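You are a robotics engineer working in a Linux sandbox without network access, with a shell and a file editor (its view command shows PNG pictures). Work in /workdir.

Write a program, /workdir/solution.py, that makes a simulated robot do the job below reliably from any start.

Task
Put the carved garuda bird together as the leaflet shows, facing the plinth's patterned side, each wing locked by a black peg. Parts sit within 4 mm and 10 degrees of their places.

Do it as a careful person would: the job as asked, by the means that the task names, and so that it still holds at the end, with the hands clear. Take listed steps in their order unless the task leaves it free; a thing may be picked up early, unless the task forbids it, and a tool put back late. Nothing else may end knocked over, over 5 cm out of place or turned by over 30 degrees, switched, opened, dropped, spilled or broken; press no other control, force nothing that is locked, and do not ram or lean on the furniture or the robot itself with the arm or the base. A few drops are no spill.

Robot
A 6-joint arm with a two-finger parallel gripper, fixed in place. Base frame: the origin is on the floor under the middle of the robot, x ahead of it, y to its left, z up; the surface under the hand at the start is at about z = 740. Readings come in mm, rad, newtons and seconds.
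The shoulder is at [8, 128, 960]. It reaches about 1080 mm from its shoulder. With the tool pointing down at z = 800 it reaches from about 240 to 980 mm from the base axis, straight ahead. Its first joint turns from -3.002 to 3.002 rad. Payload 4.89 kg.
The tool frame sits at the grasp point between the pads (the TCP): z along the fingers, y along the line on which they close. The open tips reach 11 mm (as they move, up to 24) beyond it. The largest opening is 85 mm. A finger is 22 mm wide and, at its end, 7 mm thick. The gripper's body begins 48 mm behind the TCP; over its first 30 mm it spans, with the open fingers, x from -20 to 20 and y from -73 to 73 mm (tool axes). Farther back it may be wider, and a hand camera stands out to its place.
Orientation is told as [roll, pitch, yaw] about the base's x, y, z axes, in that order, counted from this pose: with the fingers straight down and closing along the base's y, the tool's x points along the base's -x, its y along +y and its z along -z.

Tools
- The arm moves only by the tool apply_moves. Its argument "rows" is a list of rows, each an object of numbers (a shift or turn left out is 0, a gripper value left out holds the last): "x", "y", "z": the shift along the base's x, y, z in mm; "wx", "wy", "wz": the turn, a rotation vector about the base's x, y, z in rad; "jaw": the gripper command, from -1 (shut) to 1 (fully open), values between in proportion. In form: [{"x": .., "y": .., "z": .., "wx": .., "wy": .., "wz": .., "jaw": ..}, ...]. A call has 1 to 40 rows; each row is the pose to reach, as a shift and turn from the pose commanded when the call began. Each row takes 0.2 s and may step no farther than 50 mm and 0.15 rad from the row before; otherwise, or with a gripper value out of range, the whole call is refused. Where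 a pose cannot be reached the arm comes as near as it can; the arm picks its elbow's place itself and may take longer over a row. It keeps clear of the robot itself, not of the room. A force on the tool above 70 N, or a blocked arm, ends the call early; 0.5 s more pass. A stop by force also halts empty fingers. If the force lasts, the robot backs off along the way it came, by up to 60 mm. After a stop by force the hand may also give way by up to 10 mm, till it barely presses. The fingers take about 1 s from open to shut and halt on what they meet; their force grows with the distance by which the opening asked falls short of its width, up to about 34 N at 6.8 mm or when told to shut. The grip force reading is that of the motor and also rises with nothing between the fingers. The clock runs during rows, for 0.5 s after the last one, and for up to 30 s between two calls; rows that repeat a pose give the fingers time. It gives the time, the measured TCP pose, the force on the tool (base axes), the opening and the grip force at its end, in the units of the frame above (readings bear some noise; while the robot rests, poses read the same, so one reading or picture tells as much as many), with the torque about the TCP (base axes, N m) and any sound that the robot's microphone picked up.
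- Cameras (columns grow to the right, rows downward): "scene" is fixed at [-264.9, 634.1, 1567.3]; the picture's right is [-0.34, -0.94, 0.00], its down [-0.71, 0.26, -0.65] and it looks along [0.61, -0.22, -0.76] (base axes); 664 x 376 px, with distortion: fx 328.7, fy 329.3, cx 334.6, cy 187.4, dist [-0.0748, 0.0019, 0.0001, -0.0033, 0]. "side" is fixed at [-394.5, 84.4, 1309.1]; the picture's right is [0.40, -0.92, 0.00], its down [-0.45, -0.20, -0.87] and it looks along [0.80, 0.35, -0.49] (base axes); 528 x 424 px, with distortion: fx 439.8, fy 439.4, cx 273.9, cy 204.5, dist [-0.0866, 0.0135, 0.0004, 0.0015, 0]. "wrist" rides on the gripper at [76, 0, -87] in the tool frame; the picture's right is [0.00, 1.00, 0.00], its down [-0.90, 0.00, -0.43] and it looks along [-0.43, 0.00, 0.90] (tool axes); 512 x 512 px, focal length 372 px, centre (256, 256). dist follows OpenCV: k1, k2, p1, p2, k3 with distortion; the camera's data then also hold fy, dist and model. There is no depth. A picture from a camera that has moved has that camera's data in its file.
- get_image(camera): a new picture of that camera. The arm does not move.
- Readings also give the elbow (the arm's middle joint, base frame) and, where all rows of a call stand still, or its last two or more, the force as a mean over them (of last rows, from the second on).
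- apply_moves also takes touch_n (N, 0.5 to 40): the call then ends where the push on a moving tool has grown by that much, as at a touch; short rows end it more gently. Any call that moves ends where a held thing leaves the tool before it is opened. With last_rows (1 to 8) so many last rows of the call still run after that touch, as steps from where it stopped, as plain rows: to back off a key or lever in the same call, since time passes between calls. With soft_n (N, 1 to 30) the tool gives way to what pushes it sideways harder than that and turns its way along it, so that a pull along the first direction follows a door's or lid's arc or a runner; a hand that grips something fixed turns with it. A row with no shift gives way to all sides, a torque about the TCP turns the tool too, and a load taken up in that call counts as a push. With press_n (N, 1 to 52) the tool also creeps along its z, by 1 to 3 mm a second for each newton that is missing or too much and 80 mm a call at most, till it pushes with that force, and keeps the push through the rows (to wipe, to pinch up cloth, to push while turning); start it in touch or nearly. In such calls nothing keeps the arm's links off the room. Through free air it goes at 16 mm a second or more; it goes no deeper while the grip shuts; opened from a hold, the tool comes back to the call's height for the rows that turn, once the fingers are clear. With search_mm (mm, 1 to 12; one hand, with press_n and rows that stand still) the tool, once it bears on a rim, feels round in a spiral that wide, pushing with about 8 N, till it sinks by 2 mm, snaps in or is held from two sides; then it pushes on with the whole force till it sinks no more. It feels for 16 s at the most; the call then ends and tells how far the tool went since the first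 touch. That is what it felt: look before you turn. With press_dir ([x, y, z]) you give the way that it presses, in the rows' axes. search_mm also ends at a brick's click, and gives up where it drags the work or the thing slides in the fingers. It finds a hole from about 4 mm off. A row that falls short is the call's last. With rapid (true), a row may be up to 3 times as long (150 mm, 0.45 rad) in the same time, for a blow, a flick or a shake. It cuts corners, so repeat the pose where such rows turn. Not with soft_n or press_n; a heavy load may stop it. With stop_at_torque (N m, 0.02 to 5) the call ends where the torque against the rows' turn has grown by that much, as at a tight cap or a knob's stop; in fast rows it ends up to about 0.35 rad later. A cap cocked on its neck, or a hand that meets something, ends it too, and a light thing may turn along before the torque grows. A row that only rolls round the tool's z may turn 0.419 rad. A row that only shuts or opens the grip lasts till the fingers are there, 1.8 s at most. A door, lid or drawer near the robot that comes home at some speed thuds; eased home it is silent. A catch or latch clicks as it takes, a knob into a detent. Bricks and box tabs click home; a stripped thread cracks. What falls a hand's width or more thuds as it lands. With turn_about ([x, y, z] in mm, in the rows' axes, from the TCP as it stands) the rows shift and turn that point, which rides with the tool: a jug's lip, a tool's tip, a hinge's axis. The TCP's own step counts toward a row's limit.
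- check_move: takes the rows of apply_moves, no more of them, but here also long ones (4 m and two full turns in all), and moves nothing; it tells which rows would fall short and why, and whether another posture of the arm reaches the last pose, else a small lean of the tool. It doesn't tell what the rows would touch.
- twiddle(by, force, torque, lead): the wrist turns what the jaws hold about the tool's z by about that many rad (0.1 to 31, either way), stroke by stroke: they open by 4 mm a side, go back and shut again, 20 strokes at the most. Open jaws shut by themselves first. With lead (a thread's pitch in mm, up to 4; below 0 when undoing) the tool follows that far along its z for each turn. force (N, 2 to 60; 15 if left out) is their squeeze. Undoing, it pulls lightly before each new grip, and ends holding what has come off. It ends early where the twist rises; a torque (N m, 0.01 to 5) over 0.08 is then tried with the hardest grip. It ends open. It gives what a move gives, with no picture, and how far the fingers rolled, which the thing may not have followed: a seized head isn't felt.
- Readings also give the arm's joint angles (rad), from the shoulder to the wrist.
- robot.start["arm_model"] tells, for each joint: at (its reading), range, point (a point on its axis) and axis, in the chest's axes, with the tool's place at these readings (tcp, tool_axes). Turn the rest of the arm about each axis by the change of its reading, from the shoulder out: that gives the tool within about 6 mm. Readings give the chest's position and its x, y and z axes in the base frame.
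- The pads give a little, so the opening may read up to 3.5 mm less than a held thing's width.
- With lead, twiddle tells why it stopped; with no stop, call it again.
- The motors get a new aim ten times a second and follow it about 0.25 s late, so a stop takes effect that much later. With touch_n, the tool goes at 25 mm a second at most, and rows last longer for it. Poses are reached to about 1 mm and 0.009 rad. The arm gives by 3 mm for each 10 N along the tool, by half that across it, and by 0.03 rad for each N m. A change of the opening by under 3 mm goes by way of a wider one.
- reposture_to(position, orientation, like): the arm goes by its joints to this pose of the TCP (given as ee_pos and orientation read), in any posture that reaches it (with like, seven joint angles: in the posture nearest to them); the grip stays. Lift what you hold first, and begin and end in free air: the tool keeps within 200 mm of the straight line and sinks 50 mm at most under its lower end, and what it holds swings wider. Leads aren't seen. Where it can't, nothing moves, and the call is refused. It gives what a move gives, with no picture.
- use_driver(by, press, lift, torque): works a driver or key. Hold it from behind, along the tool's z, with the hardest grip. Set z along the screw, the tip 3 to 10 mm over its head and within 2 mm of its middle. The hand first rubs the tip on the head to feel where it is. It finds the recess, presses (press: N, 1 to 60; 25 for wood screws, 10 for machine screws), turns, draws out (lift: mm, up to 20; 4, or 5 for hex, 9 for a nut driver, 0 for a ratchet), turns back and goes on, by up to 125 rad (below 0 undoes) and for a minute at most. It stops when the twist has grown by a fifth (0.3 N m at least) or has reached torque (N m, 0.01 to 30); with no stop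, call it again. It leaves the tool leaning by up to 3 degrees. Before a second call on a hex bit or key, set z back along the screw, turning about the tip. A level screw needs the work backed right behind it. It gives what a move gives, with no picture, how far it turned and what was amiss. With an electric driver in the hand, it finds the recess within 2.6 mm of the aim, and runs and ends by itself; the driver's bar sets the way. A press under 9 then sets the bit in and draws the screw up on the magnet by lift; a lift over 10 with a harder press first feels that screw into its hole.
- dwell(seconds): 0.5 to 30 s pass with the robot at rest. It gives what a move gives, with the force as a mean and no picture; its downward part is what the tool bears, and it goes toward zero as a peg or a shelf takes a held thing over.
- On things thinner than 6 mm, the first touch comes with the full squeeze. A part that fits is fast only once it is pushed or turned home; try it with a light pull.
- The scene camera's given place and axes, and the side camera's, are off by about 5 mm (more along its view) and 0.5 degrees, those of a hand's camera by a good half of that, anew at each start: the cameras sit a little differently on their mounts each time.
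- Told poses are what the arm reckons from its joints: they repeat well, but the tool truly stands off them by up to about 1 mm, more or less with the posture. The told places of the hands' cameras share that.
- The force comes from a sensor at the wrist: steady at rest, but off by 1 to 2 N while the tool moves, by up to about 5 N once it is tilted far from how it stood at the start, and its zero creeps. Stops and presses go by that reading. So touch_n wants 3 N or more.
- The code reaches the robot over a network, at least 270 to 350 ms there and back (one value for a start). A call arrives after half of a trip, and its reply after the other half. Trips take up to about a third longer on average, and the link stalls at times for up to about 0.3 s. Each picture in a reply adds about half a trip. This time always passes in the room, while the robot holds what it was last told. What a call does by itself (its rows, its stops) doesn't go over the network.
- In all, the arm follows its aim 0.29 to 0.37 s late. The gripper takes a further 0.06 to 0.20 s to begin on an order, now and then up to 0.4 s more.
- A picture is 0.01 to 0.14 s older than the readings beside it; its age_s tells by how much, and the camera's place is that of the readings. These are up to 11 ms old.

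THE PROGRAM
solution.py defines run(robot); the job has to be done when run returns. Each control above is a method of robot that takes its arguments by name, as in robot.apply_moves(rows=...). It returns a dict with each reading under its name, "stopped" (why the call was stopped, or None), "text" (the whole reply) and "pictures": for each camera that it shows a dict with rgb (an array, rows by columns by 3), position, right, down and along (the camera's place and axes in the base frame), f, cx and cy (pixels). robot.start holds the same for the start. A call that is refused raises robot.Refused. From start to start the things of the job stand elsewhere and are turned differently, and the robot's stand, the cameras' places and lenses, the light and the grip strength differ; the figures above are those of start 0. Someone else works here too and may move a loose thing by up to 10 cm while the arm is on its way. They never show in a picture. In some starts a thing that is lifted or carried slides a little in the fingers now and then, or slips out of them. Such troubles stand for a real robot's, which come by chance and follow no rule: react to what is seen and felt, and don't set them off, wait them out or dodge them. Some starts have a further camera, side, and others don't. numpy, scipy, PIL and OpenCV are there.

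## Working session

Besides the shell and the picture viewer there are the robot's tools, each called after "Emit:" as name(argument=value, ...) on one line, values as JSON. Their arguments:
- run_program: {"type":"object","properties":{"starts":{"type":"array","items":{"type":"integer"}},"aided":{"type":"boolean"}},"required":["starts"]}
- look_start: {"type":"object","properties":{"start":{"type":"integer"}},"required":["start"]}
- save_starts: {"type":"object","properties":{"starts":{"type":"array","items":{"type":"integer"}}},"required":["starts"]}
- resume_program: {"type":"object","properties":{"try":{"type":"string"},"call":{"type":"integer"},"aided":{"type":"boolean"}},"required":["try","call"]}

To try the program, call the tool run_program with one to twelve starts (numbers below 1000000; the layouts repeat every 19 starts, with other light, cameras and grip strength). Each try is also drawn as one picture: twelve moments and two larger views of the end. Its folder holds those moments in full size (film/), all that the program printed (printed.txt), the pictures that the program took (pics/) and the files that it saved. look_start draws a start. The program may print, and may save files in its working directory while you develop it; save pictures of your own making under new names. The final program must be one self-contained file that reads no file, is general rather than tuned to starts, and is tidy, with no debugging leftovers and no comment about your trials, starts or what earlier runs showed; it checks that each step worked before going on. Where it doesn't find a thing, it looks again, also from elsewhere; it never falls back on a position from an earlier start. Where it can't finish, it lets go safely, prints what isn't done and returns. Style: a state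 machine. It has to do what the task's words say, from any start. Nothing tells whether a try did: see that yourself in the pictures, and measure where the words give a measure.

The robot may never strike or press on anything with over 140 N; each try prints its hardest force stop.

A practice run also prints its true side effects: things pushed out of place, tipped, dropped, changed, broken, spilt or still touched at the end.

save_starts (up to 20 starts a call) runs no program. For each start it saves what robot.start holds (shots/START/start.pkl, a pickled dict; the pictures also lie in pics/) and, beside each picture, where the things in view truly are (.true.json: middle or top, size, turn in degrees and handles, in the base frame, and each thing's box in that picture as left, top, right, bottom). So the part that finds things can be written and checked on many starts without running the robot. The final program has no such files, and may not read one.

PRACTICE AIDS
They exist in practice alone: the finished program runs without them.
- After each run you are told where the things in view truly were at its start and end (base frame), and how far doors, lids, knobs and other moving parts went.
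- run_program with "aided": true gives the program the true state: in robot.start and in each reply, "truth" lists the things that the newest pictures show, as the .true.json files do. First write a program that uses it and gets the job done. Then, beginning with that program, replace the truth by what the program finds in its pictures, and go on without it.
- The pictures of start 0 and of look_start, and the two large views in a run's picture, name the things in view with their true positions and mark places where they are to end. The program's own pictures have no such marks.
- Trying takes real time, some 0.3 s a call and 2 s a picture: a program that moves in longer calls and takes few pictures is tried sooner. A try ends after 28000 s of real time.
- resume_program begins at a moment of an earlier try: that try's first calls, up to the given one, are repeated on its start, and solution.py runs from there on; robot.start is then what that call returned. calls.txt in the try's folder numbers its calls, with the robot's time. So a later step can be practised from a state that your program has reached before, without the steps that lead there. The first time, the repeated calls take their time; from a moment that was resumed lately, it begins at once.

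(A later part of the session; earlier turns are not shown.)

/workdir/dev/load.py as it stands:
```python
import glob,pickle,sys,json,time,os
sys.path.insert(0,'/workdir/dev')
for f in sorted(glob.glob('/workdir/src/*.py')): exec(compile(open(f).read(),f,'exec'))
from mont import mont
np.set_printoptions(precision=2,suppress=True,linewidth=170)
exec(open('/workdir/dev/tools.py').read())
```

```bash
cd /workdir && cat src/j_scene.py src/k_lookout.py; cat dev/build.sh
```

```text
# ----------------------------------------------------------------------------
# What is known of the table and the things on it.
# ----------------------------------------------------------------------------

class TableMap:
    """Which cells of the table's plane have been seen, and which of them are table."""

    CELL = 10.0

    def __init__(self):
        steps = np.arange(-1200, 1201, self.CELL)
        self.cells = np.stack(np.meshgrid(BASE[0] + steps, BASE[1] + steps, [TABLE_Z]), -1)[:, :, 0]
        self.radius = np.linalg.norm((self.cells - BASE)[..., :2], axis=-1)
        self.seen, self.blue = np.zeros((2, *self.radius.shape))

    def add(self, view):
        """Enter a view; gives the mask of the cells that it shows."""
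        index, seen = Canvas(view, []).shows(view.local(self.cells))
        seen &= np.linalg.norm(self.cells - view.eye, axis=-1) < 700
        self.seen += seen
        self.blue += seen * (view.suits(index, BLUE) > 0.7)
        return seen

    def top(self):
        """The mask of the table's top, as far as it is known."""
        blue = ndimage.binary_opening((self.blue > 0.3 * self.seen) & (self.radius > 170), iterations=2)
        labels, count = ndimage.label(ndimage.binary_dilation(blue, iterations=3))
        if not count:
            raise Mishap('the table is not in view')
        blue &= labels == np.bincount(labels[blue]).argmax()
        corners = cv2.convexHull(cv2.findNonZero(blue.astype(np.uint8)))
        return cv2.fillConvexPoly(np.zeros(blue.shape, np.uint8), corners, 1) > 0

    def table(self):
        cells = self.cells[self.top()]
        return Thing('table', np.eye(4), Shape([Solid(np.vstack([cells, cells - 20 * EZ]), BLUE)]))

    def wanted_spots(self, seen_lately, here):
        """Spots from above which much more of the table would be seen, the best first."""
        top = self.top()
        beyond = ndimage.binary_dilation(top, iterations=15) & (self.seen == 0)
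        wanted = (top * ramp(seen_lately, 2.4, 0) + beyond) * (self.radius < 1050)
        merit = ndimage.uniform_filter(wanted, 48)[::6, ::6].ravel()
        spots = self.cells[::6, ::6].reshape(-1, 3)
        order = np.argsort(-merit / (1500 + np.linalg.norm(spots - here, axis=1)))
        return spots[order[(merit[order] > 0.08) & (self.radius[::6, ::6].ravel()[order] > 420)]]


class Scene:
    """The table, the loose things on it, and the bird as far as it is built."""

    def __init__(self, start):
        self.table, self.own_place = None, np.vstack([ring(480, 0, *BASE[:2]), ring(170, 0, *start[:2, 3])])
        self.loose, self.lost = [], []
        self.bird = {}

    def things(self, *but):
        return [thing for thing in (*self.bird.values(), *self.loose) if thing not in but]

    def open_floor(self):
        """The corners of the table and of the robot's own place; walls may stand anywhere beyond."""
        return np.vstack([self.table.vertices, self.own_place])

    def space(self, *but):
        return Space(self.open_floor(), self.things(*but))

    def backdrops(self, views, *but, also=()):
        return [Canvas(view, [self.table, *self.things(*but), *also]) for view in views]

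    def places(self, around=None, reach=150.0, spacing=6.0):
        """A grid of points on the table, all of it or around a point."""
        top = self.table.shape.solids[0]
        axes = [np.arange(top.low[k], top.high[k], spacing) for k in (0, 1)]
        points = np.stack(np.meshgrid(*axes, [TABLE_Z - 10]), -1).reshape(-1, 3)
        if around is not None:
            points = points[np.linalg.norm((points - around)[:, :2], axis=1) < reach]
        return points[top.distance(points) < 0] + 10 * EZ

    def handiness(self, part, spots):
        """How good some spots are for a part: in easy reach, and with room all round."""
        spots, edges = spots[:, :2], ConvexHull(self.table.vertices[:, :2]).equations
        others = np.vstack([thing.cloud for thing in self.things(part)])
        room = KDTree(others[others[:, 2] > TABLE_Z + 5, :2]).query(spots)[0]
        high = KDTree(others[others[:, 2] > min(TABLE_Z + 70, others[:, 2].max() - 1), :2]).query(spots)[0]
        margin = -(spots @ edges[:, :2].T + edges[:, 2]).max(1)
        stretch = np.abs(np.linalg.norm(spots - BASE[:2], axis=1) - EASY_REACH)
        return (np.minimum(np.minimum(room, 2 * margin - 60), part.shape.radius + 70)
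                + np.minimum(high, 150) / 3 - stretch / 8 - np.maximum(stretch - 220, 0))

    def free_spots(self, part, count=3):
        """Handy spots at which to set a part down."""
        spots = self.places(spacing=20.0)[:, :2]
        merit = self.handiness(part, spots) - np.linalg.norm(spots - part.centre[:2], axis=1) / 40
        chosen = []
        for _ in range(count):
            chosen.append(np.r_[spots[merit.argmax()], TABLE_Z])
            merit[np.linalg.norm(spots - chosen[-1][:2], axis=1) < 120] = -np.inf
        return chosen

    def missing(self, kinds):
        known = collections.Counter(thing.kind for thing in self.things())
        return list((collections.Counter(kinds) - known).elements())

    def in_slots(self, kind, *but):
        """Parts of a kind as they would stand in those slots of the holders that seem empty."""
        parts = [Thing(kind, holder.pose @ upright((x, y, HEIGHT_IN_HOLDER[kind]), yaw))
                 for holder in self.loose for name, x, y, yaw in SLOTS.get(holder.kind, ()) if name == kind]
        return [part for part in parts
                if all(length(part.centre - other.centre) > 20 for other in self.things(*but))]

    def discover(self, kinds, views, around=None, reach=150.0):
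        """Search the views for those of some things that are not yet known."""
        backdrops, places = self.backdrops(views), self.places(around, reach)
        perches = [thing.cloud[thing.cloud[:, 2] > thing.cloud[:, 2].max() - 3][::8]
                   for name, thing in self.bird.items() if name in ('plinth', 'body')]
        for kind in self.missing(kinds):
            thing = search(kind, backdrops, places if kind in FURNITURE else np.vstack([places, *perches]),
                           self.in_slots(kind))
            if thing:
                backdrops = [backdrop.plus(thing) for backdrop in backdrops]
                if kind == 'plinth':
                    self.bird[kind] = thing
                else:
                    self.loose.append(thing)

    def add(self, place, thing):
        self.bird[place.name] = thing
        self.bird = {name: self.bird[name] for name in ('plinth', *PLACES) if name in self.bird}

    def remove(self, thing):
        self.loose = [other for other in self.loose if other is not thing]
        self.bird = {name: other for name, other in self.bird.items() if other is not thing}

    def lose(self, thing):
        self.remove(thing)
        self.lost.append(thing)

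    def take_off(self, name):
        """Note that a part has come off the bird, with what sat on it."""
        self.lost.append(self.bird.pop(name))
        for place in PLACES.values():
            if place.parent == name and place.name in self.bird:
                self.take_off(place.name)

    def move(self, name, thing):
        """Note a new pose of a part of the bird; what sits on that part goes along."""
        motion = thing.pose @ inverse(self.bird[name].pose)
        self.bird[name] = thing
        for child, part in self.bird.items():
            if child in PLACES and PLACES[child].parent == name:
                self.move(child, part.at(motion @ part.pose))

    def ideal(self, name):
        """Where a part sits if every joint is true."""
        if name == 'plinth':
            return self.bird[name].pose
        return self.ideal(PLACES[name].parent) @ PLACES[name].seat

    def seat(self, place, gap=0.0):
        return place.drawn_out(self.bird[place.parent].pose @ place.seat, gap)

    def goal(self, place):
        """Where a part is to go: into its parent as that stands, as true as the play allows."""
        seat = self.seat(place)
        error = turn_between(seat, self.ideal(place.name))
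        error *= min(0.7, 1.5 * DEG / (length(error) + 1e-9))
        return turn(error, apply(place.drawn_out(seat, place.depth), place.tip)) @ seat

    def misfit(self, place, thing):
        return place.misfit(thing.pose, self.seat(place))

    def gap(self, place):
        return self.misfit(place, self.bird[place.name])[0]

    def is_home(self, place):
        if place.name not in self.bird:
            return False
        gap, beside, angle = self.misfit(place, self.bird[place.name])
        return gap < (2.0 if place.kind == 'wing' else 1.5) and beside < 3 and angle < 8 * DEG


# ----------------------------------------------------------------------------
# Looking: the pictures that keep the scene true.
# ----------------------------------------------------------------------------

SURVEY_HEIGHT = TABLE_Z + 350
SURE_LIKENESS = 0.75
GOOD_LIKENESS = 0.65
SEATED_LIKENESS = 0.45
GONE_LIKENESS = 0.3

# How far each part may sit off its seat through the play in its joint, in mm and degrees.
PLAY = collections.defaultdict(lambda: ((0.25, 0.25, 0.2), (1.5, 1.5, 3)),
                               leg=((0.25, 0.25, 0.2), (0.5, 0.5, 3)),
                               body=((1.5, 1.5, 0.2), (0.5, 0.5, 2)),
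                               wing=((0.7, 0.3, 0.3), (2, 2, 2)),
                               peg=((0.2, 0.2, 0.3), (0.7, 0.7, 0.1)))


def true_mount(plinth, backdrops):
    """Where the camera sits on the hand, judged by views of the plinth from all sides."""
    guess = Guess(plinth, (10, 10, 0.3), (0.1, 0.1, 5))
    spread = np.r_[guess.spread, 4, 4, 4, 0.01, 0.01, 0.01]
    change = np.zeros(12)
    for reach in (16, 10, 6, 4, 3, 2):
        thing, rates, measures = guess.moved(change[:6]), [], []
        for backdrop in backdrops(CAMERA_MOUNT @ shift(*change[6:9]) @ turn(change[9:])):
            view, outline = backdrop.view, Outline(thing, backdrop, 5.0)
            rates.append(np.c_[outline.rates(thing.centre),
                               -outline.rates(view.eye) @ np.kron(np.eye(2), view.pose[:3, :3])])
            measures.append(evidence(outline, reach))
        change += robust_step(np.vstack(rates), *np.hstack(measures), reach / 3, change, spread)
    return CAMERA_MOUNT @ shift(*change[6:9]) @ turn(change[9:]), guess.moved(change[:6])


def hidden(point, eye, things):
    ray = point + unit(eye - point) * np.arange(9, length(eye - point), 2.0)[:, None]
    return any(thing.distance(ray, 1) < 0 for thing in things)


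def in_sight(thing, backdrop, share=0.6):
    return backdrop.shows(backdrop.view.local(thing.cloud))[1].mean() > share


def nudged(thing, mm, degrees):
    """The guess that a thing rests as it did, but shifted and turned a little."""
    if thing.kind in FURNITURE:
        return standing(thing, mm, degrees)
    return Guess(thing, (mm, mm, mm / 8), (degrees / 8, degrees / 8, degrees))


def swayed(guess, shifts):
    """A guess, and the same shifted by each of some vectors."""
    mm, degrees = guess.spread[:3], guess.spread[3:] / DEG
    return [guess] + [Guess(guess.thing.at(shift(*vector) @ guess.thing.pose), mm, degrees,
                            shift(*vector) @ guess.frame) for vector in shifts]


class Lookout:
    """Takes pictures with the hand's camera, and keeps the scene true to them."""

    def __init__(self, arm, scene):
        self.arm, self.scene = arm, scene
        self.chart = TableMap()

    def view_of(self, target, distance, elevation, space, screens=(), sides=(), apart=55):
        """A view of a point, from the nearest side that is well apart from some other sides."""
        options = []
        for azimuth, steeper, farther in itertools.product(np.arange(0, 360, 15) * DEG,
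                                                           (0, 12, 25), (1, 1.3, 1.8)):
            tool = vantage(target, distance * farther, azimuth, (elevation + steeper) * DEG)
            if joints_for(tool) is not None:
                crowding = sum(max(0, apart - abs(wrap(azimuth - side)) / DEG) for side in sides)
                options.append((effort(self.arm.aim, tool) + steeper / 8 + 6 * farther + crowding / 6,
                                tool))
        clear = (tool for _, tool in sorted(options, key=lambda option: option[0])
                 if space.reaches(tool)
                 and space.passes([tool], [hand_at(np.eye(4), WIDE_OPEN)], 20, space.floor)
                 and not hidden(target, apply(tool, CAMERA_MOUNT[:3, 3]), screens))
        for tool in itertools.islice(clear, 0, 16, 2):
            if self.arm.travel(tool, space, WIDE_OPEN):
                return self.arm.look()
        return None

    def views_of(self, target, distance, elevations, screens=(), shunned=(), apart=55):
        space, views = self.scene.space(), []
        for elevation in elevations:
            sides = [*shunned, *[np.arctan2(*view.pose[1::-1, 0]) - np.pi / 2 for view in views]]
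            view = self.view_of(target, distance, elevation, space, screens, sides, apart)
            views += [view] if view else []
        if not views and not screens:
            raise Mishap('there is no room to look from')
        return views or self.views_of(target, distance, elevations, (), shunned, apart)

    def survey(self):
        """Views of the whole table from above everything that stands on it."""
        self.arm.follow(self.arm.eased(ascent(self.arm.aim, SURVEY_HEIGHT, 40)))
        views, view, seen = [], self.arm.look(), 0
        while view and len(views) < 20:
            views.append(view)
            seen = seen + self.chart.add(view)
            self.scene.table = self.chart.table()
            space = Space(self.scene.open_floor(), [], SURVEY_HEIGHT - 65)
            spots = [spot for spot in self.chart.wanted_spots(seen, view.eye)
                     if all(unit(other.local(spot))[2] < 0.95 for other in views)]
            fresh = (self.view_of(spot, 450, 80, space) for spot in spots[:40:2])
            view = next(filter(None, fresh), None)
        return views

    def calibrate(self, views, others=()):
        """Measure the camera's place on the hand, and put the views right; gives the likeness."""
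        def backdrops(mount):
            for view in (*views, *others):
                view.pose = view.tool @ mount
            return self.scene.backdrops(showing_plinth, plinth)

        plinth = self.scene.bird['plinth']
        showing_plinth = [view for view in views if view.index(view.project(plinth.centre))]
        self.arm.mount, fitted = true_mount(plinth, backdrops)
        corrected = backdrops(self.arm.mount)
        self.scene.bird['plinth'] = best_look_alike(fitted, corrected)
        return likeness(self.scene.bird['plinth'], corrected)

    def review(self, views, *but):
        """Fit the loose things that are in sight anew, and note those that have gone."""
        scene = self.scene
        for thing in [thing for thing in scene.loose if thing not in but]:
            near = [view for view in views if view.index(view.project(thing.centre))
                    and length(view.eye - thing.centre) < 520]
            backdrops = [backdrop for backdrop in scene.backdrops(near[-4:], thing)
                         if in_sight(thing, backdrop)]
            if backdrops:
                fitted, merit = best_fit([nudged(thing, 4, 6)], backdrops)
                if merit > LEAST_LIKENESS:
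                    thing.pose = fitted.pose
                elif merit < GONE_LIKENESS:
                    scene.lose(thing)

    def locate(self, part):
        """Measure a loose part from close by."""
        scene = self.scene
        views = self.views_of(part.centre, 140 + part.shape.radius, (38, 60, 38), scene.things(part))
        self.review(views, part)
        backdrops = scene.backdrops(views, part)
        hints = [hint for hint in scene.in_slots(part.kind, part) if length(hint.centre - part.centre) < 20]
        fits = [best_look_alike(thing, backdrops)
                for thing in (part, rough_poses(part.kind, backdrops, part.centre)[0], *hints)]
        merits = [likeness(thing, backdrops) for thing in fits]
        if max(merits) < LEAST_LIKENESS:
            scene.lose(part)
            raise Mishap(f'the {part.kind} is not where it was')
        part.pose = fits[np.argmax(merits)].pose

    def search_near(self, point, elevations):
        """Look round a point of the table for whatever is missing."""
        views = self.views_of(np.r_[point[:2], TABLE_Z + 10], 330, elevations, apart=80)
        self.review(views)
        self.find_fitted(views)
        self.scene.discover(FURNITURE + PARTS, views, point, 260)

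    def find_fitted(self, views):
        """See whether parts that are missing sit in their places after all."""
        scene = self.scene
        for name, place in PLACES.items():
            if name not in scene.bird and place.parent in scene.bird and place.kind in scene.missing(PARTS):
                seated, merit = self.find_seated(place, views)
                if merit > LEAST_LIKENESS:
                    scene.add(place, seated)

    def find_bird(self):
        """Find the plinth anew, with all that stands on it."""
        scene, centre = self.scene, self.scene.bird['plinth'].centre
        views = self.views_of(centre, 400, (75, 55, 55))
        plinth = search('plinth', scene.backdrops(views, *scene.bird.values()), scene.places(centre))
        if not plinth:
            raise Mishap('the plinth is not to be seen')
        scene.move('plinth', plinth)

    def check_bird(self, target, fresh=None):
        """Measure how a freshly fitted part sits, and note which of the others have gone."""
        scene = self.scene
        for _ in range(2):
            frame = scene.bird['plinth'].pose
            screens = [thing for name, thing in scene.bird.items()
                       if thing.kind in ('wing', 'tail') and name != fresh]
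            views = self.views_of(apply(frame, target), 200, (33, 42), screens,
                                  yaw_of(frame) + np.array([0, np.pi]))
            merits = self.track_bird(views)
            if merits['plinth'] > LEAST_LIKENESS:
                break
            self.find_bird()
        else:
            raise Mishap('the plinth is not where it was')
        for name, place in PLACES.items():
            thing = scene.bird.get(name)
            if not thing or (name != fresh and merits[name] > GONE_LIKENESS):
                continue
            if any(in_sight(thing, backdrop, 0.2) for backdrop in scene.backdrops(views, thing)):
                scene.bird[name], merit = self.find_seated(place, views)
                if merit < SEATED_LIKENESS:
                    scene.take_off(name)
        self.review(views)

    def track_bird(self, views, also=(), sways=()):
        """Fit the plinth, then each part within the play of its joint; gives their likenesses."""
        scene, merits = self.scene, {}
        for name in scene.bird:
            thing = scene.bird[name]
            if name == 'plinth':
                guess = standing(thing, 3, 2)
            else:
                place = PLACES[name]
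                seat = scene.seat(place, 0 if scene.is_home(place) else scene.gap(place))
                guess = Guess(thing.at(seat), *PLAY[thing.kind], seat)
            fitted, merits[name] = best_fit(swayed(guess, sways if name in ('plinth', 'body') else ()),
                                            scene.backdrops(views, thing, also=also))
            scene.move(name, fitted if merits[name] > GONE_LIKENESS else guess.thing)
        return merits

    def find_seated(self, place, views):
        """The part in a place, however far in it is, and its likeness."""
        mm, degrees = PLAY[place.kind]
        seats = [self.scene.seat(place, gap) for gap in np.arange(0, place.depth, 4)]
        backdrops = self.scene.backdrops(views, self.scene.bird.get(place.name))
        seated, merit = best_fit([Guess(Thing(place.kind, seat), mm + 3 * np.abs(place.way),
                                        np.multiply(degrees, 2), seat) for seat in seats], backdrops)
        if SEATED_LIKENESS < merit < SURE_LIKENESS:
            # A part that only lies on its place can look much like one that is in it.
            lying = best_look_alike(rough_poses(place.kind, backdrops, seated.centre)[0], backdrops)
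            if self.scene.misfit(place, lying)[2] > 15 * DEG and likeness(lying, backdrops) > merit + 0.08:
                return lying, 0.0
        return seated, merit

    def note_held(self, part, grasp):
        """See how a part sits in the fingers that have just shut on it."""
        backdrops = self.scene.backdrops([self.arm.look(touching=True)])
        pinch = pose(backdrops[0].view.tool[:3, :3], apply(part.pose, grasp.point))
        part = fit(Guess(part, (0.5, 0.7, 0.1), (0.3, 0.1, 2), pinch), backdrops)
        self.arm.held = HeldPart(part, grasp.point, backdrops[0])
#!/bin/bash
# usage: build.sh [STOP expr] [resume pickle]
cd /workdir
cat src/*.py > solution.py
python3 - "$1" "$2" >> solution.py <<'P'
import sys
print(f'\nSTOP = {sys.argv[1] or "False"!r}\nRESUME = {sys.argv[2] and "/workdir/"+sys.argv[2]!r}')
import os
print(f'DROPS = dict({os.environ.get("DROPS","")})')
P
cat dev/trace.py >> solution.py
python3 dev/names.py; python3 -c "import solution" && echo built
```

```bash
cd /workdir && rm -rf runs/00[2-9]_* runs/01[0-7]_* runs/027_*; cat dev/sm; for s in 0 2 16 14; do dev/sm 028_start$s 2>/dev/null | head -2 | cut -c1-1500; done; cat dev/trace.py
```

```text
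#!/bin/bash
# summary of all starts of a run
for d in /workdir/runs/$1*; do echo "## $(basename $d): $(tail -1 $d/log.txt)"; grep -m1 missing $d/log.txt | sed 's/.*missing/  missing/' | grep -v '\[\]'
awk '{ if (match($0,/#[0-9]+/)) n=substr($0,RSTART,RLENGTH) } /^== /{ if (st=="INSERT" && c>3) print "  " n0, k, "sights", c; if (st=="PRESS" && c>0) print "  " n0, k, "press", c; st=$2;k=$3;n0=$4;c=0; if(st=="SEARCH"||st=="SET_DOWN") print "  " n0, st, k} /^  sight/{c++} /^[A-Z_]+:|Error/{print "  " n, $0}' $d/log.txt | cut -c1-110 | tr '\n' ';' | sed 's/  */ /g'; echo; done
## 028_start0: END RECOVER undone ['right wing', 'left peg', 'right peg', 'tail', 'neck', 'head', 'crest'] clock 833.4 cpu 105 real 834 MB 268
 #128 CARRY: the body slipped out of the fingers; #135 SEARCH body; #144 SEARCH body; #162 SET_DOWN body; #221 wing press 1; #249 CARRY: the wing slipped out of the fingers; #250 SEARCH wing; #278 INSERT: the bird is not where it was; #282 SET_DOWN wing; #306 INSERT: the bird is not where it was; #310 SET_DOWN wing; #334 INSERT: the bird is not where it was; #338 SET_DOWN wing; #362 INSERT: the bird is not where it was; #366 SET_DOWN wing; #390 INSERT: the bird is not where it was; #394 SET_DOWN wing; #418 INSERT: the bird is not where it was;
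## 028_start2: END RECOVER undone ['left peg', 'tail', 'neck', 'head', 'crest'] clock 851.9 cpu 176 real 1027 MB 258
 #65 CARRY: the leg slipped out of the fingers; #66 SEARCH leg; #75 SEARCH leg; #156 CARRY: the body slipped out of the fingers; #163 SEARCH body; #172 SEARCH body; #172 SEARCH body; #226 wing press 1; #259 wing press 1; #309 SHOVE: the peg is out of reach; #319 SHOVE: the peg is out of reach; #329 SHOVE: the peg is out of reach; #339 SHOVE: the peg is out of reach; #349 SHOVE: the peg is out of reach; #359 SHOVE: the peg is out of reach; #369 SHOVE: the peg is out of reach; #379 SHOVE: the peg is out of reach; #389 SHOVE: the peg is out of reach; #399 SHOVE: the peg is out of reach; #409 SHOVE: the peg is out of reach; #419 SHOVE: the peg is out of reach;
## 028_start16: END RECOVER undone ['right wing', 'left peg', 'right peg', 'tail', 'neck', 'head', 'crest'] clock 764.1 cpu 318 real 1238 MB 342
 #83 SET_DOWN leg; #168 CARRY: the body slipped out of the fingers; #175 SEARCH body; #184 SEARCH body; #202 SET_DOWN body; #230 body press 1; #258 CARRY: the wing slipped out of the fingers; #259 CHECK: there is no room to look from; #260 CHECK: there is no room to look from; #261 CHECK: there is no room to look from; #268 SEARCH wing; #277 SEARCH wing; #300 wing press 1; #328 CARRY: the wing slipped out of the fingers; #335 SEARCH wing; #344 SEARCH wing; #360 CARRY: there is no way to carry the wing; #363 SET_DOWN wing; #368 LOCATE: there is no room to look from; #368 LOCATE: there is no room to look from; #368 LOCATE: there is no room to look from; #368 LOCATE: there is no room to look from; #368 LOCATE: there is no room to look from; #368 LOCATE: there is no room to look from; #368 LOCATE: there is no room to look from; #368 LOCATE: there is no room to look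 from; #368 LOCATE: there is no room to look from;
## 028_start14: END RECOVER undone ['left wing', 'right wing', 'left peg', 'right peg', 'tail', 'neck', 'head', 'crest'] clock 940.0 cpu 949 real 1949 MB 289
 #131 CARRY: the body slipped out of the fingers; #138 SEARCH body; #147 SEARCH body; #165 SET_DOWN body; #188 body sights 5; #223 CARRY: the wing slipped out of the fingers; #230 SEARCH wing; #239 SEARCH wing; #248 SHOVE: the wing is out of reach; #258 SHOVE: the wing is out of reach; #268 SHOVE: the wing is out of reach; #278 SHOVE: the wing is out of reach; #288 SHOVE: the wing is out of reach; #298 SHOVE: the wing is out of reach; #308 SHOVE: the wing is out of reach; #318 SHOVE: the wing is out of reach; #328 SHOVE: the wing is out of reach; #338 SHOVE: the wing is out of reach; #348 SHOVE: the wing is out of reach;


# ---- development trace ----
import sys, time, pickle, os, io, traceback, resource
np.set_printoptions(precision=2, suppress=True, linewidth=200)
cv2.setNumThreads(1)
exec(open('/workdir/dev/tools.py').read())
RNG = np.random.default_rng(); SEEN = set(); NOW = None
class Tap:
    def __init__(s, robot): s.r = robot; s.start = robot.start; s.Refused = robot.Refused; s.n = 0; s.truth = robot.start.get('truth'); s.clock = 0; s.pics = 0
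    def __getattr__(s, name):
        def call(**kw):
            t = time.time()
            pl = JOB.plan and JOB.plan.place
            forced = name == 'apply_moves' and NOW == 'CARRY' and pl and len(kw['rows']) > 8 and len(JOB.scene.bird) not in SEEN
            if forced:
                SEEN.add(len(JOB.scene.bird)); forced = RNG.random() < DROPS.get(pl.kind, 0)
            if forced:
                k = RNG.integers(1, len(kw['rows']) - 1); R = kw['rows']; jaw = min(1., 2 * (JOB.arm.opening + 10) / 85 - 1)
                kw = dict(rows=(R[:k] + [dict(r, jaw=jaw) for r in (R[k:k + 2] + [R[k + 1]] * 3)])[-40:] if k < 36 else R[:35] + [dict(R[34], jaw=jaw)] * 5)
                o = s.r.apply_moves(**kw); s.n += 1; o['stopped'] = 'the held thing left the tool'
                print(f'    #{s.n} FORCED DROP {pl.name} at', o['ee_pos']); return o
            try: o = getattr(s.r, name)(**kw)
            except s.Refused as e:
                s.n += 1; print(f'    #{s.n} {name} REFUSED {e}'); raise
            s.n += 1; s.truth = o.get('truth') or s.truth; s.clock = o.get('clock', s.clock)
            if name == 'apply_moves':
                r = kw['rows'][-1]
                print(f"    #{s.n} move {len(kw['rows'])} {np.round([r[k] for k in 'xyz'],1)} j{r.get('jaw',9):.1f} t{kw.get('touch_n')} -> {o['ee_pos']} F{o['force']} w{o['width']} {o['stopped'] or ''}", *[f'{k}:{v}' for k, v in o.items() if k not in s.start and 'joints allow' not in k and k != 'mean force'])
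            elif name == 'get_image':
                s.pic = o['pictures'][kw['camera']]
            elif name == 'check_move':
                if 'would fall short' in o: 
                    import re; r = kw['rows'][int(re.search(r'row (\d+)', o['text'])[1]) - 1]; A = JOB.arm.aim
                    T = pose(turn([r['wx'], r['wy'], r['wz']])[:3, :3] @ A[:3, :3], A[:3, 3] + [r[k] for k in 'xyz'])
                    print(f'    #{s.n} check q', np.round(joints_for(T), 3).tolist(), o['text'][:200])
            else: print(f'    #{s.n} {name}', o['text'][:200].replace('\n', ' '))
            return o
        return call
def truth_near(kind, p):
    c = [t for t in (TAP.truth or []) if NAMES.get(t['name']) == kind]
    return min(c, key=lambda t: length(np.array(t['centre']) - p)) if c else None
def vs(thing):
    c = apply(thing.pose, TC[thing.kind]); t = truth_near(thing.kind, c)
    return show(thing) + (f" | err {np.round(c - t['centre'], 1)} tyaw {t['yaw']:.0f} ttilt {t['tilt']}" if t else '')
def wrap_fn(owner, name, after):
    f = owner[name] if isinstance(owner, dict) else getattr(owner, name)
    def g(*a, **k):
        t = time.process_time(); o = f(*a, **k); after(o, time.process_time() - t, *a, **k); return o
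    if isinstance(owner, dict): owner[name] = g
    else: setattr(owner, name, g)
def on_look(v, dt, arm, *a, **k):
    v.n = TAP.n; os.makedirs('v', exist_ok=True)
    p = dict(TAP.pic); p['rgb'] = cv2.imencode('.png', p['rgb'], [cv2.IMWRITE_PNG_COMPRESSION, 1])[1]
    dump(dict(pic=p, opening=arm.opening, mount=arm.mount, cast=np.median(arm.casts, axis=0), truth=TAP.truth, job=JOB), f'v/{TAP.n:04d}.pkl')
    print(f'    #{TAP.n} look eye {np.round(v.eye)}')
def on_like(o, dt, thing, B):
    if sys._getframe(2).f_code.co_name in ('<lambda>', 'best_fit'): return
    print(f'      like {o:.2f} [{sys._getframe(2).f_code.co_name}] {vs(thing)}')
def on_best(o, dt, G, *a, **k):
    print(f'      best {o[1]:.2f} [{sys._getframe(2).f_code.co_name} {len(G)}] {vs(o[0])}')
wrap_fn(globals(), 'best_fit', on_best)
def on_sight(o, dt, job, *a, **k):
    o = job.misfit(); pl = job.plan.place; H = job.arm.tool @ job.arm.held.pose; G = nearest_same(pl.kind, job.plan.goal, H)
    g0 = job.arm.held.first; h = job.arm.held.pose
    print(f'  sight {dt:.1f}s out {o[0] - pl.depth:.1f} gap {o[0]:.1f} tipoff {apply(inverse(G) @ H, pl.tip) - pl.tip} ang {o[2] / DEG:.1f} inhand {apply(h, job.plan.grasp.point) - apply(g0, job.plan.grasp.point)} {turn_between(g0, h) / DEG}')
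    for n in {'plinth', pl.parent}: print('      ', vs(job.scene.bird[n]))
def on_plans(o, dt, part, *a, **k):
    print(f'  plans {len(o)} {dt:.1f}s')
    for p in (o[:1] if isinstance(o, list) else []):
        g = p.grasp; print(f'     {p.place and p.place.name} w{g.width} open {g.opening}/{p.opening} lift {g.lift} cost {g.cost:.1f} short {p.short} tcp {g.frame[:3, 3]} z {g.frame[:3, 2]} y {g.frame[:3, 1]} lean {np.arccos(-(part.pose @ g.frame)[2, 2] * .99999) / DEG:.0f}/{np.arccos(-(p.goal @ g.frame)[2, 2] * .99999) / DEG:.0f}')
def on_seated(o, dt, lk, place, *a, **k):
    o, mer = o
    if o: m = lk.scene.misfit(place, o); print(f'  SEATED {place.name} like {mer:.2f} gap {m[0]:.2f} beside {m[1]:.2f} ang {m[2] / DEG:.1f} {vs(o)}')
wrap_fn(Arm, 'look', on_look); wrap_fn(globals(), 'likeness', on_like); wrap_fn(Job, 'sight', on_sight)
wrap_fn(Lookout, 'find_seated', on_seated)
wrap_fn(HeldPart, '__init__', lambda o, dt, h, *a: setattr(h, 'first', h.pose))
wrap_fn(HeldPart, 'track', lambda o, dt, h, b: print(f'      held {o:.2f} {dt:.1f}s {vs(h.at(b.view.tool @ h.pose))}'))
for _n in ('fitting_plans', 'resting_plans'):
    if _n in globals(): wrap_fn(globals(), _n, on_plans)
def run(robot):
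    global TAP, JOB, NOW
    out = sys.stdout; sys.stdout = open('log.txt', 'w', buffering=1)
    TAP = Tap(robot); JOB = job = Job(TAP); state = State.SURVEY; t0 = time.time()
    if RESUME:
        d = undump(RESUME, TAP); JOB = job = d['job']; state = State[d['state']]; TAP.n = d['n']
    try:
        while state is not State.DONE:
            os.makedirs('s', exist_ok=True); dump(dict(job=job, state=state.name, n=TAP.n), f's/{TAP.n:04d}_{state.name}.pkl')
            print(f'== {state.name} {job.part and job.part.kind} #{TAP.n} clock {TAP.clock} cpu {time.process_time():.0f} real {time.time() - t0:.0f}')
            if eval(STOP): break
            NOW = state.name; last, state = state, job.step(state)
            if last.name in ('SURVEY', 'SEARCH', 'CALIBRATE', 'FINISH'):
                D = inverse(CAMERA_MOUNT) @ job.arm.mount; print('  mount', D[:3, 3], turn_between(np.eye(4), D) / DEG, 'missing', job.scene.missing(FURNITURE + PARTS))
                for t in job.scene.things(): print('   HAVE', vs(t))
    except Exception:
        traceback.print_exc(file=sys.stdout); print(traceback.format_exc().splitlines()[-1], file=out)
    msg = f'END {state.name} undone {[p.name for p in job.undone()]} clock {TAP.clock} cpu {time.process_time():.0f} real {time.time() - t0:.0f} MB {resource.getrusage(0).ru_maxrss // 1024}'
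    print(msg); print(msg, file=out); sys.stdout = out
```

```bash
cd /workdir && W=200 dev/lg 028_start0 244 280 "^==|SEATED|^[A-Z_]+:|sight|held|DROP|Error|track_bird" | head -60; echo; W=200 dev/lg 028_start16 255 268 "^==|^[A-Z_]+:|move|DROP|check" | head -30; echo;  W=200 dev/lg 028_start16 352 369 "^==|^[A-Z_]+:|move|DROP|check|lean" | head -50
```

```text
== CARRY wing #246 clock 487.8 cpu 82 real 554
 #249 FORCED DROP right wing at [607.1, 501.6, 939.6]
CARRY: the wing slipped out of the fingers
== RECOVER wing #249 clock 490.6 cpu 82 real 560
== CHOOSE wing #250 clock 496.9 cpu 82 real 561
== SEARCH wing #250 clock 496.9 cpu 82 real 561
 SEATED right wing like 0.00 gap 0.00 beside 0.00 ang 0.0 wing [358.9 530.5 887.3] yaw -174.6 tilt 0.1 | err [-142.1 -14.5 2.3] tyaw 6 ttilt 3
== CHOOSE wing #259 clock 509.3 cpu 84 real 570
== LOCATE wing #259 clock 509.3 cpu 84 real 570
== APPROACH wing #268 clock 522.5 cpu 85 real 579
== PICK wing #270 clock 532.6 cpu 86 real 586
== CARRY wing #274 clock 538.3 cpu 86 real 590
== INSERT wing #277 clock 546.5 cpu 86 real 597
 held 0.56 0.3s wing [311.5 526.2 887.7] yaw -174.8 tilt 0.3 | err [ 1.5 0.2 -0.3] tyaw -175 ttilt 1
 best 0.00 [track_bird 1] plinth [428.9 525.8 754. ] yaw 5.1 tilt 0.0 | err [-0.1 -1.2 0. ] tyaw 5 ttilt 0
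 best 0.00 [track_bird 1] leg [443.9 527.1 791.5] yaw 5.1 tilt 0.0 | err [-1.1 -0.9 0.5] tyaw 5 ttilt 0
 best 0.00 [track_bird 1] leg [414. 524.4 791.5] yaw 5.1 tilt 0.0 | err [-1. -0.6 0.5] tyaw 5 ttilt 0
 best 0.00 [track_bird 1] body [428.4 531.7 845.7] yaw 5.1 tilt 0.0 | err [-0.6 -2.3 -0.3] tyaw 6 ttilt 0
 best 0.00 [track_bird 1] wing [497.2 542.9 887.1] yaw 5.1 tilt 0.0 | err [-3.8 -2.1 2.1] tyaw 6 ttilt 3
INSERT: the bird is not where it was
== RECOVER wing #278 clock 546.5 cpu 87 real 598
== CARRY wing #279 clock 548.9 cpu 87 real 600

== CARRY wing #255 clock 540.3 cpu 81 real 579
 #256 move 6 [ 0. 0. 25.] j9.0 tNone -> [647.6, 491.2, 809.7] F[0.0, 0.7, -0.8] w7.0 
 #258 FORCED DROP left wing at [582.9, 504.3, 825.3]
CARRY: the wing slipped out of the fingers
== RECOVER wing #258 clock 543.2 cpu 81 real 584
 #259 move 6 [ 0.2 -0. 30. ] j9.0 t15 -> [583.0, 504.2, 855.7] F[0.0, 1.2, -0.2] w16.6 
== CHECK wing #259 clock 551.9 cpu 81 real 586
CHECK: there is no room to look from
== RECOVER wing #259 clock 551.9 cpu 83 real 591
 #260 move 6 [ 0.2 -0. 30. ] j9.0 t15 -> [582.9, 504.3, 885.9] F[0.0, 0.9, -0.5] w16.6 
== CHECK wing #260 clock 556.0 cpu 83 real 592
CHECK: there is no room to look from
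== RECOVER wing #260 clock 556.0 cpu 84 real 596
 #261 move 6 [ 0.2 -0. 30. ] j9.0 t15 -> [582.9, 504.3, 915.7] F[-0.1, 1.0, -0.5] w16.6 
== CHECK wing #261 clock 559.8 cpu 84 real 598
CHECK: there is no room to look from
== RECOVER wing #261 clock 559.8 cpu 86 real 601
 #262 move 6 [ 0.2 -0. 30. ] j9.0 t15 -> [583.0, 504.3, 946.3] F[0.4, 0.3, -0.7] w16.6 
== CHECK wing #262 clock 563.5 cpu 86 real 602
 #264 move 12 [-152.3 -29.3 13.4] j1.0 tNone -> [431.3, 475.1, 959.5] F[0.5, 0.0, 0.2] w85.1 
 #267 move 12 [51.1 10.7 7.6] j1.0 tNone -> [481.9, 485.0, 967.6] F[-0.9, 1.0, 0.9] w85.1 
== CHOOSE wing #268 clock 571.9 cpu 87 real 611
== SEARCH wing #268 clock 571.9 cpu 87 real 611

 #352 move 19 [-54.3 -56.3 -17.3] j1.0 tNone -> [305.5, 551.1, 858.7] F[0.2, -0.1, 0.1] w84.7 
== APPROACH wing #353 clock 724.8 cpu 100 real 738
 right wing w7 open 31/23 lift 25 cost 0.2 short 0 tcp [42.68 0. 23.21] z [ 0.5 0. -0.87] y [0. 1. 0.] lean 19/30
 right wing w7 open 31/23 lift 25 cost 0.2 short 0 tcp [42.68 0. 23.21] z [ 0.5 0. -0.87] y [0. 1. 0.] lean 19/30
 right wing w7 open 31/23 lift 25 cost 0.0 short 0 tcp [48. 0. 24.63] z [ 0. 0. -1.] y [0. 1. 0.] lean 1/0
 right wing w7 open 31/23 lift 25 cost 0.0 short 0 tcp [48. 0. 24.63] z [ 0. 0. -1.] y [0. 1. 0.] lean 1/0
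 right wing w7 open 31/23 lift 25 cost 0.0 short 0 tcp [48. 0. 24.63] z [ 0. 0. -1.] y [0. 1. 0.] lean 1/0
 right wing w7 open 31/23 lift 25 cost 0.0 short 0 tcp [48. 0. 24.63] z [ 0. 0. -1.] y [0. 1. 0.] lean 1/0
 right wing w7 open 31/23 lift 25 cost 0.0 short 0 tcp [48. 0. 24.63] z [ 0. 0. -1.] y [0. 1. 0.] lean 1/0
 right wing w7 open 31/23 lift 25 cost 0.0 short 0 tcp [48. 0. 24.63] z [ 0. 0. -1.] y [0. 1. 0.] lean 1/0
 right wing w7 open 31/23 lift 25 cost 0.0 short 0 tcp [48. 0. 24.63] z [ 0. 0. -1.] y [0. 1. 0.] lean 1/0
 right wing w7 open 31/23 lift 25 cost 0.0 short 0 tcp [48. 0. 24.63] z [ 0. 0. -1.] y [0. 1. 0.] lean 1/0
 right wing w7 open 31/23 lift 25 cost 0.0 short 0 tcp [48. 0. 24.63] z [ 0. 0. -1.] y [0. 1. 0.] lean 1/0
 right wing w7 open 31/23 lift 25 cost 0.0 short 0 tcp [48. 0. 24.63] z [ 0. 0. -1.] y [0. 1. 0.] lean 1/0
 #355 move 26 [69.8 -8.5 -6.5] j-0.2 tNone -> [375.4, 542.4, 852.3] F[-0.3, -0.1, -1.1] w35.9 
== PICK wing #355 clock 735.9 cpu 103 real 748
 #357 move 12 [ 18. -2.8 -41.1] j9.0 t6 -> [392.9, 539.5, 811.2] F[-0.6, -0.6, -0.6] w35.9 
 #358 move 1 [0. 0. 0.] j-1.0 tNone -> [392.8, 539.5, 811.2] F[0.3, -0.7, -1.2] w11.8 
== CARRY wing #359 clock 741.8 cpu 103 real 754
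 #360 move 6 [ 0. 0. 25.] j9.0 tNone -> [393.5, 539.4, 836.3] F[0.6, 0.4, -1.2] w11.8 
CARRY: there is no way to carry the wing
== RECOVER wing #360 clock 744.6 cpu 104 real 757
== CARRY wing #360 clock 744.6 cpu 104 real 757
 #361 move 6 [ 0. 0. 25.] j9.0 tNone -> [393.5, 539.5, 860.7] F[-0.6, -0.3, -1.8] w11.8 
 #363 move 20 [-429.7 77.1 -25. ] j9.0 tNone -> [-36.5, 616.7, 836.4] F[0.7, -0.2, -0.9] w11.8 
== SET_DOWN wing #363 clock 752.9 cpu 104 real 765
 #365 move 3 [-0.1 0. -9. ] j9.0 t6 -> [-36.6, 616.6, 826.8] F[0.6, 0.7, -1.3] w11.8 
 #366 move 17 [ 0. 0. -20.] j9.0 t3 -> [-36.4, 616.9, 807.9] F[0.6, -0.4, 0.1] w11.8 
== RELEASE wing #366 clock 759.6 cpu 104 real 771
 #367 move 1 [0. 0. 0.] j-0.2 tNone -> [-36.8, 617.0, 807.0] F[0.2, -0.5, -0.5] w36.3 
 #368 move 9 [-18.6 3.2 40.8] j9.0 tNone -> [-55.2, 619.6, 847.7] F[-0.2, -0.4, -1.5] w36.3 
== LOCATE wing #368 clock 764.1 cpu 104 real 773
LOCATE: there is no room to look from
== RECOVER wing #368 clock 764.1 cpu 127 real 837
== CHOOSE wing #368 clock 764.1 cpu 127 real 837
== LOCATE wing #368 clock 764.1 cpu 127 real 837
LOCATE: there is no room to look from
== RECOVER wing #368 clock 764.1 cpu 150 real 894
== CHOOSE wing #368 clock 764.1 cpu 150 real 894
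== LOCATE wing #368 clock 764.1 cpu 150 real 894
LOCATE: there is no room to look from
== RECOVER wing #368 clock 764.1 cpu 174 real 966
== CHOOSE wing #368 clock 764.1 cpu 174 real 966
== LOCATE wing #368 clock 764.1 cpu 174 real 966
LOCATE: there is no room to look from
== RECOVER wing #368 clock 764.1 cpu 197 real 1011
== CHOOSE wing #368 clock 764.1 cpu 197 real 1011
== LOCATE wing #368 clock 764.1 cpu 197 real 1011
LOCATE: there is no room to look from
== RECOVER wing #368 clock 764.1 cpu 221 real 1069
```

```bash
cd /workdir && W=200 dev/lg 028_start0 268 271 "lean|^==" | uniq | head; python3 dev/ov.py 028_start0 512 0 278-278; cat dev/ov.py | head -30
```

```text
== APPROACH wing #268 clock 522.5 cpu 85 real 579
 right wing w7 open 31/23 lift 25 cost 0.0 short 0 tcp [40.48 0. 21.52] z [ 0.71 0. -0.71] y [ 0. -1. 0.] lean 5/45
== PICK wing #270 clock 532.6 cpu 86 real 586
exec(open('/workdir/dev/load.py').read())
# ov.py run size half  n1 n2 ...   (overlay of the belief just before each picture; half<0: no overlay)
r=sys.argv[1]; size=int(sys.argv[2]); h=int(sys.argv[3]); ims=[]
ns=[]
for a in sys.argv[4:]:
    if '-' in a: lo,hi=map(int,a.split('-')); ns+=[n for n in vnums(r) if lo<=n<=hi]
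    else: ns.append(int(a))
for n in ns:
    v=getv(r,n); j=v.job; th=j.scene.things(); c=None
    if j.arm.held: th.append(j.arm.held.at(v.tool@j.arm.held.pose))
    if abs(h)<256 and j.arm.held: c=v.project(apply(th[-1].pose,j.plan.place.tip if j.plan.place else (0,0,0)))
    if j.scene.table: th=[j.scene.table]+th
    im=overlay(v,th if h>0 else [],abs(h),size,c); cv2.putText(im,str(n),(5,20),0,.6,(0,0,255),2); ims.append(im)
cv2.imwrite('/workdir/tmp/r.png',mont(ims,min(len(ims),max(1,1600//size))))Traceback (most recent call last):
  File "/workdir/dev/ov.py", line 13, in <module>
    im=overlay(v,th if h>0 else [],abs(h),size,c); cv2.putText(im,str(n),(5,20),0,.6,(0,0,255),2); ims.append(im)
  File "<string>", line 8, in overlay
ZeroDivisionError: float division by zero
```

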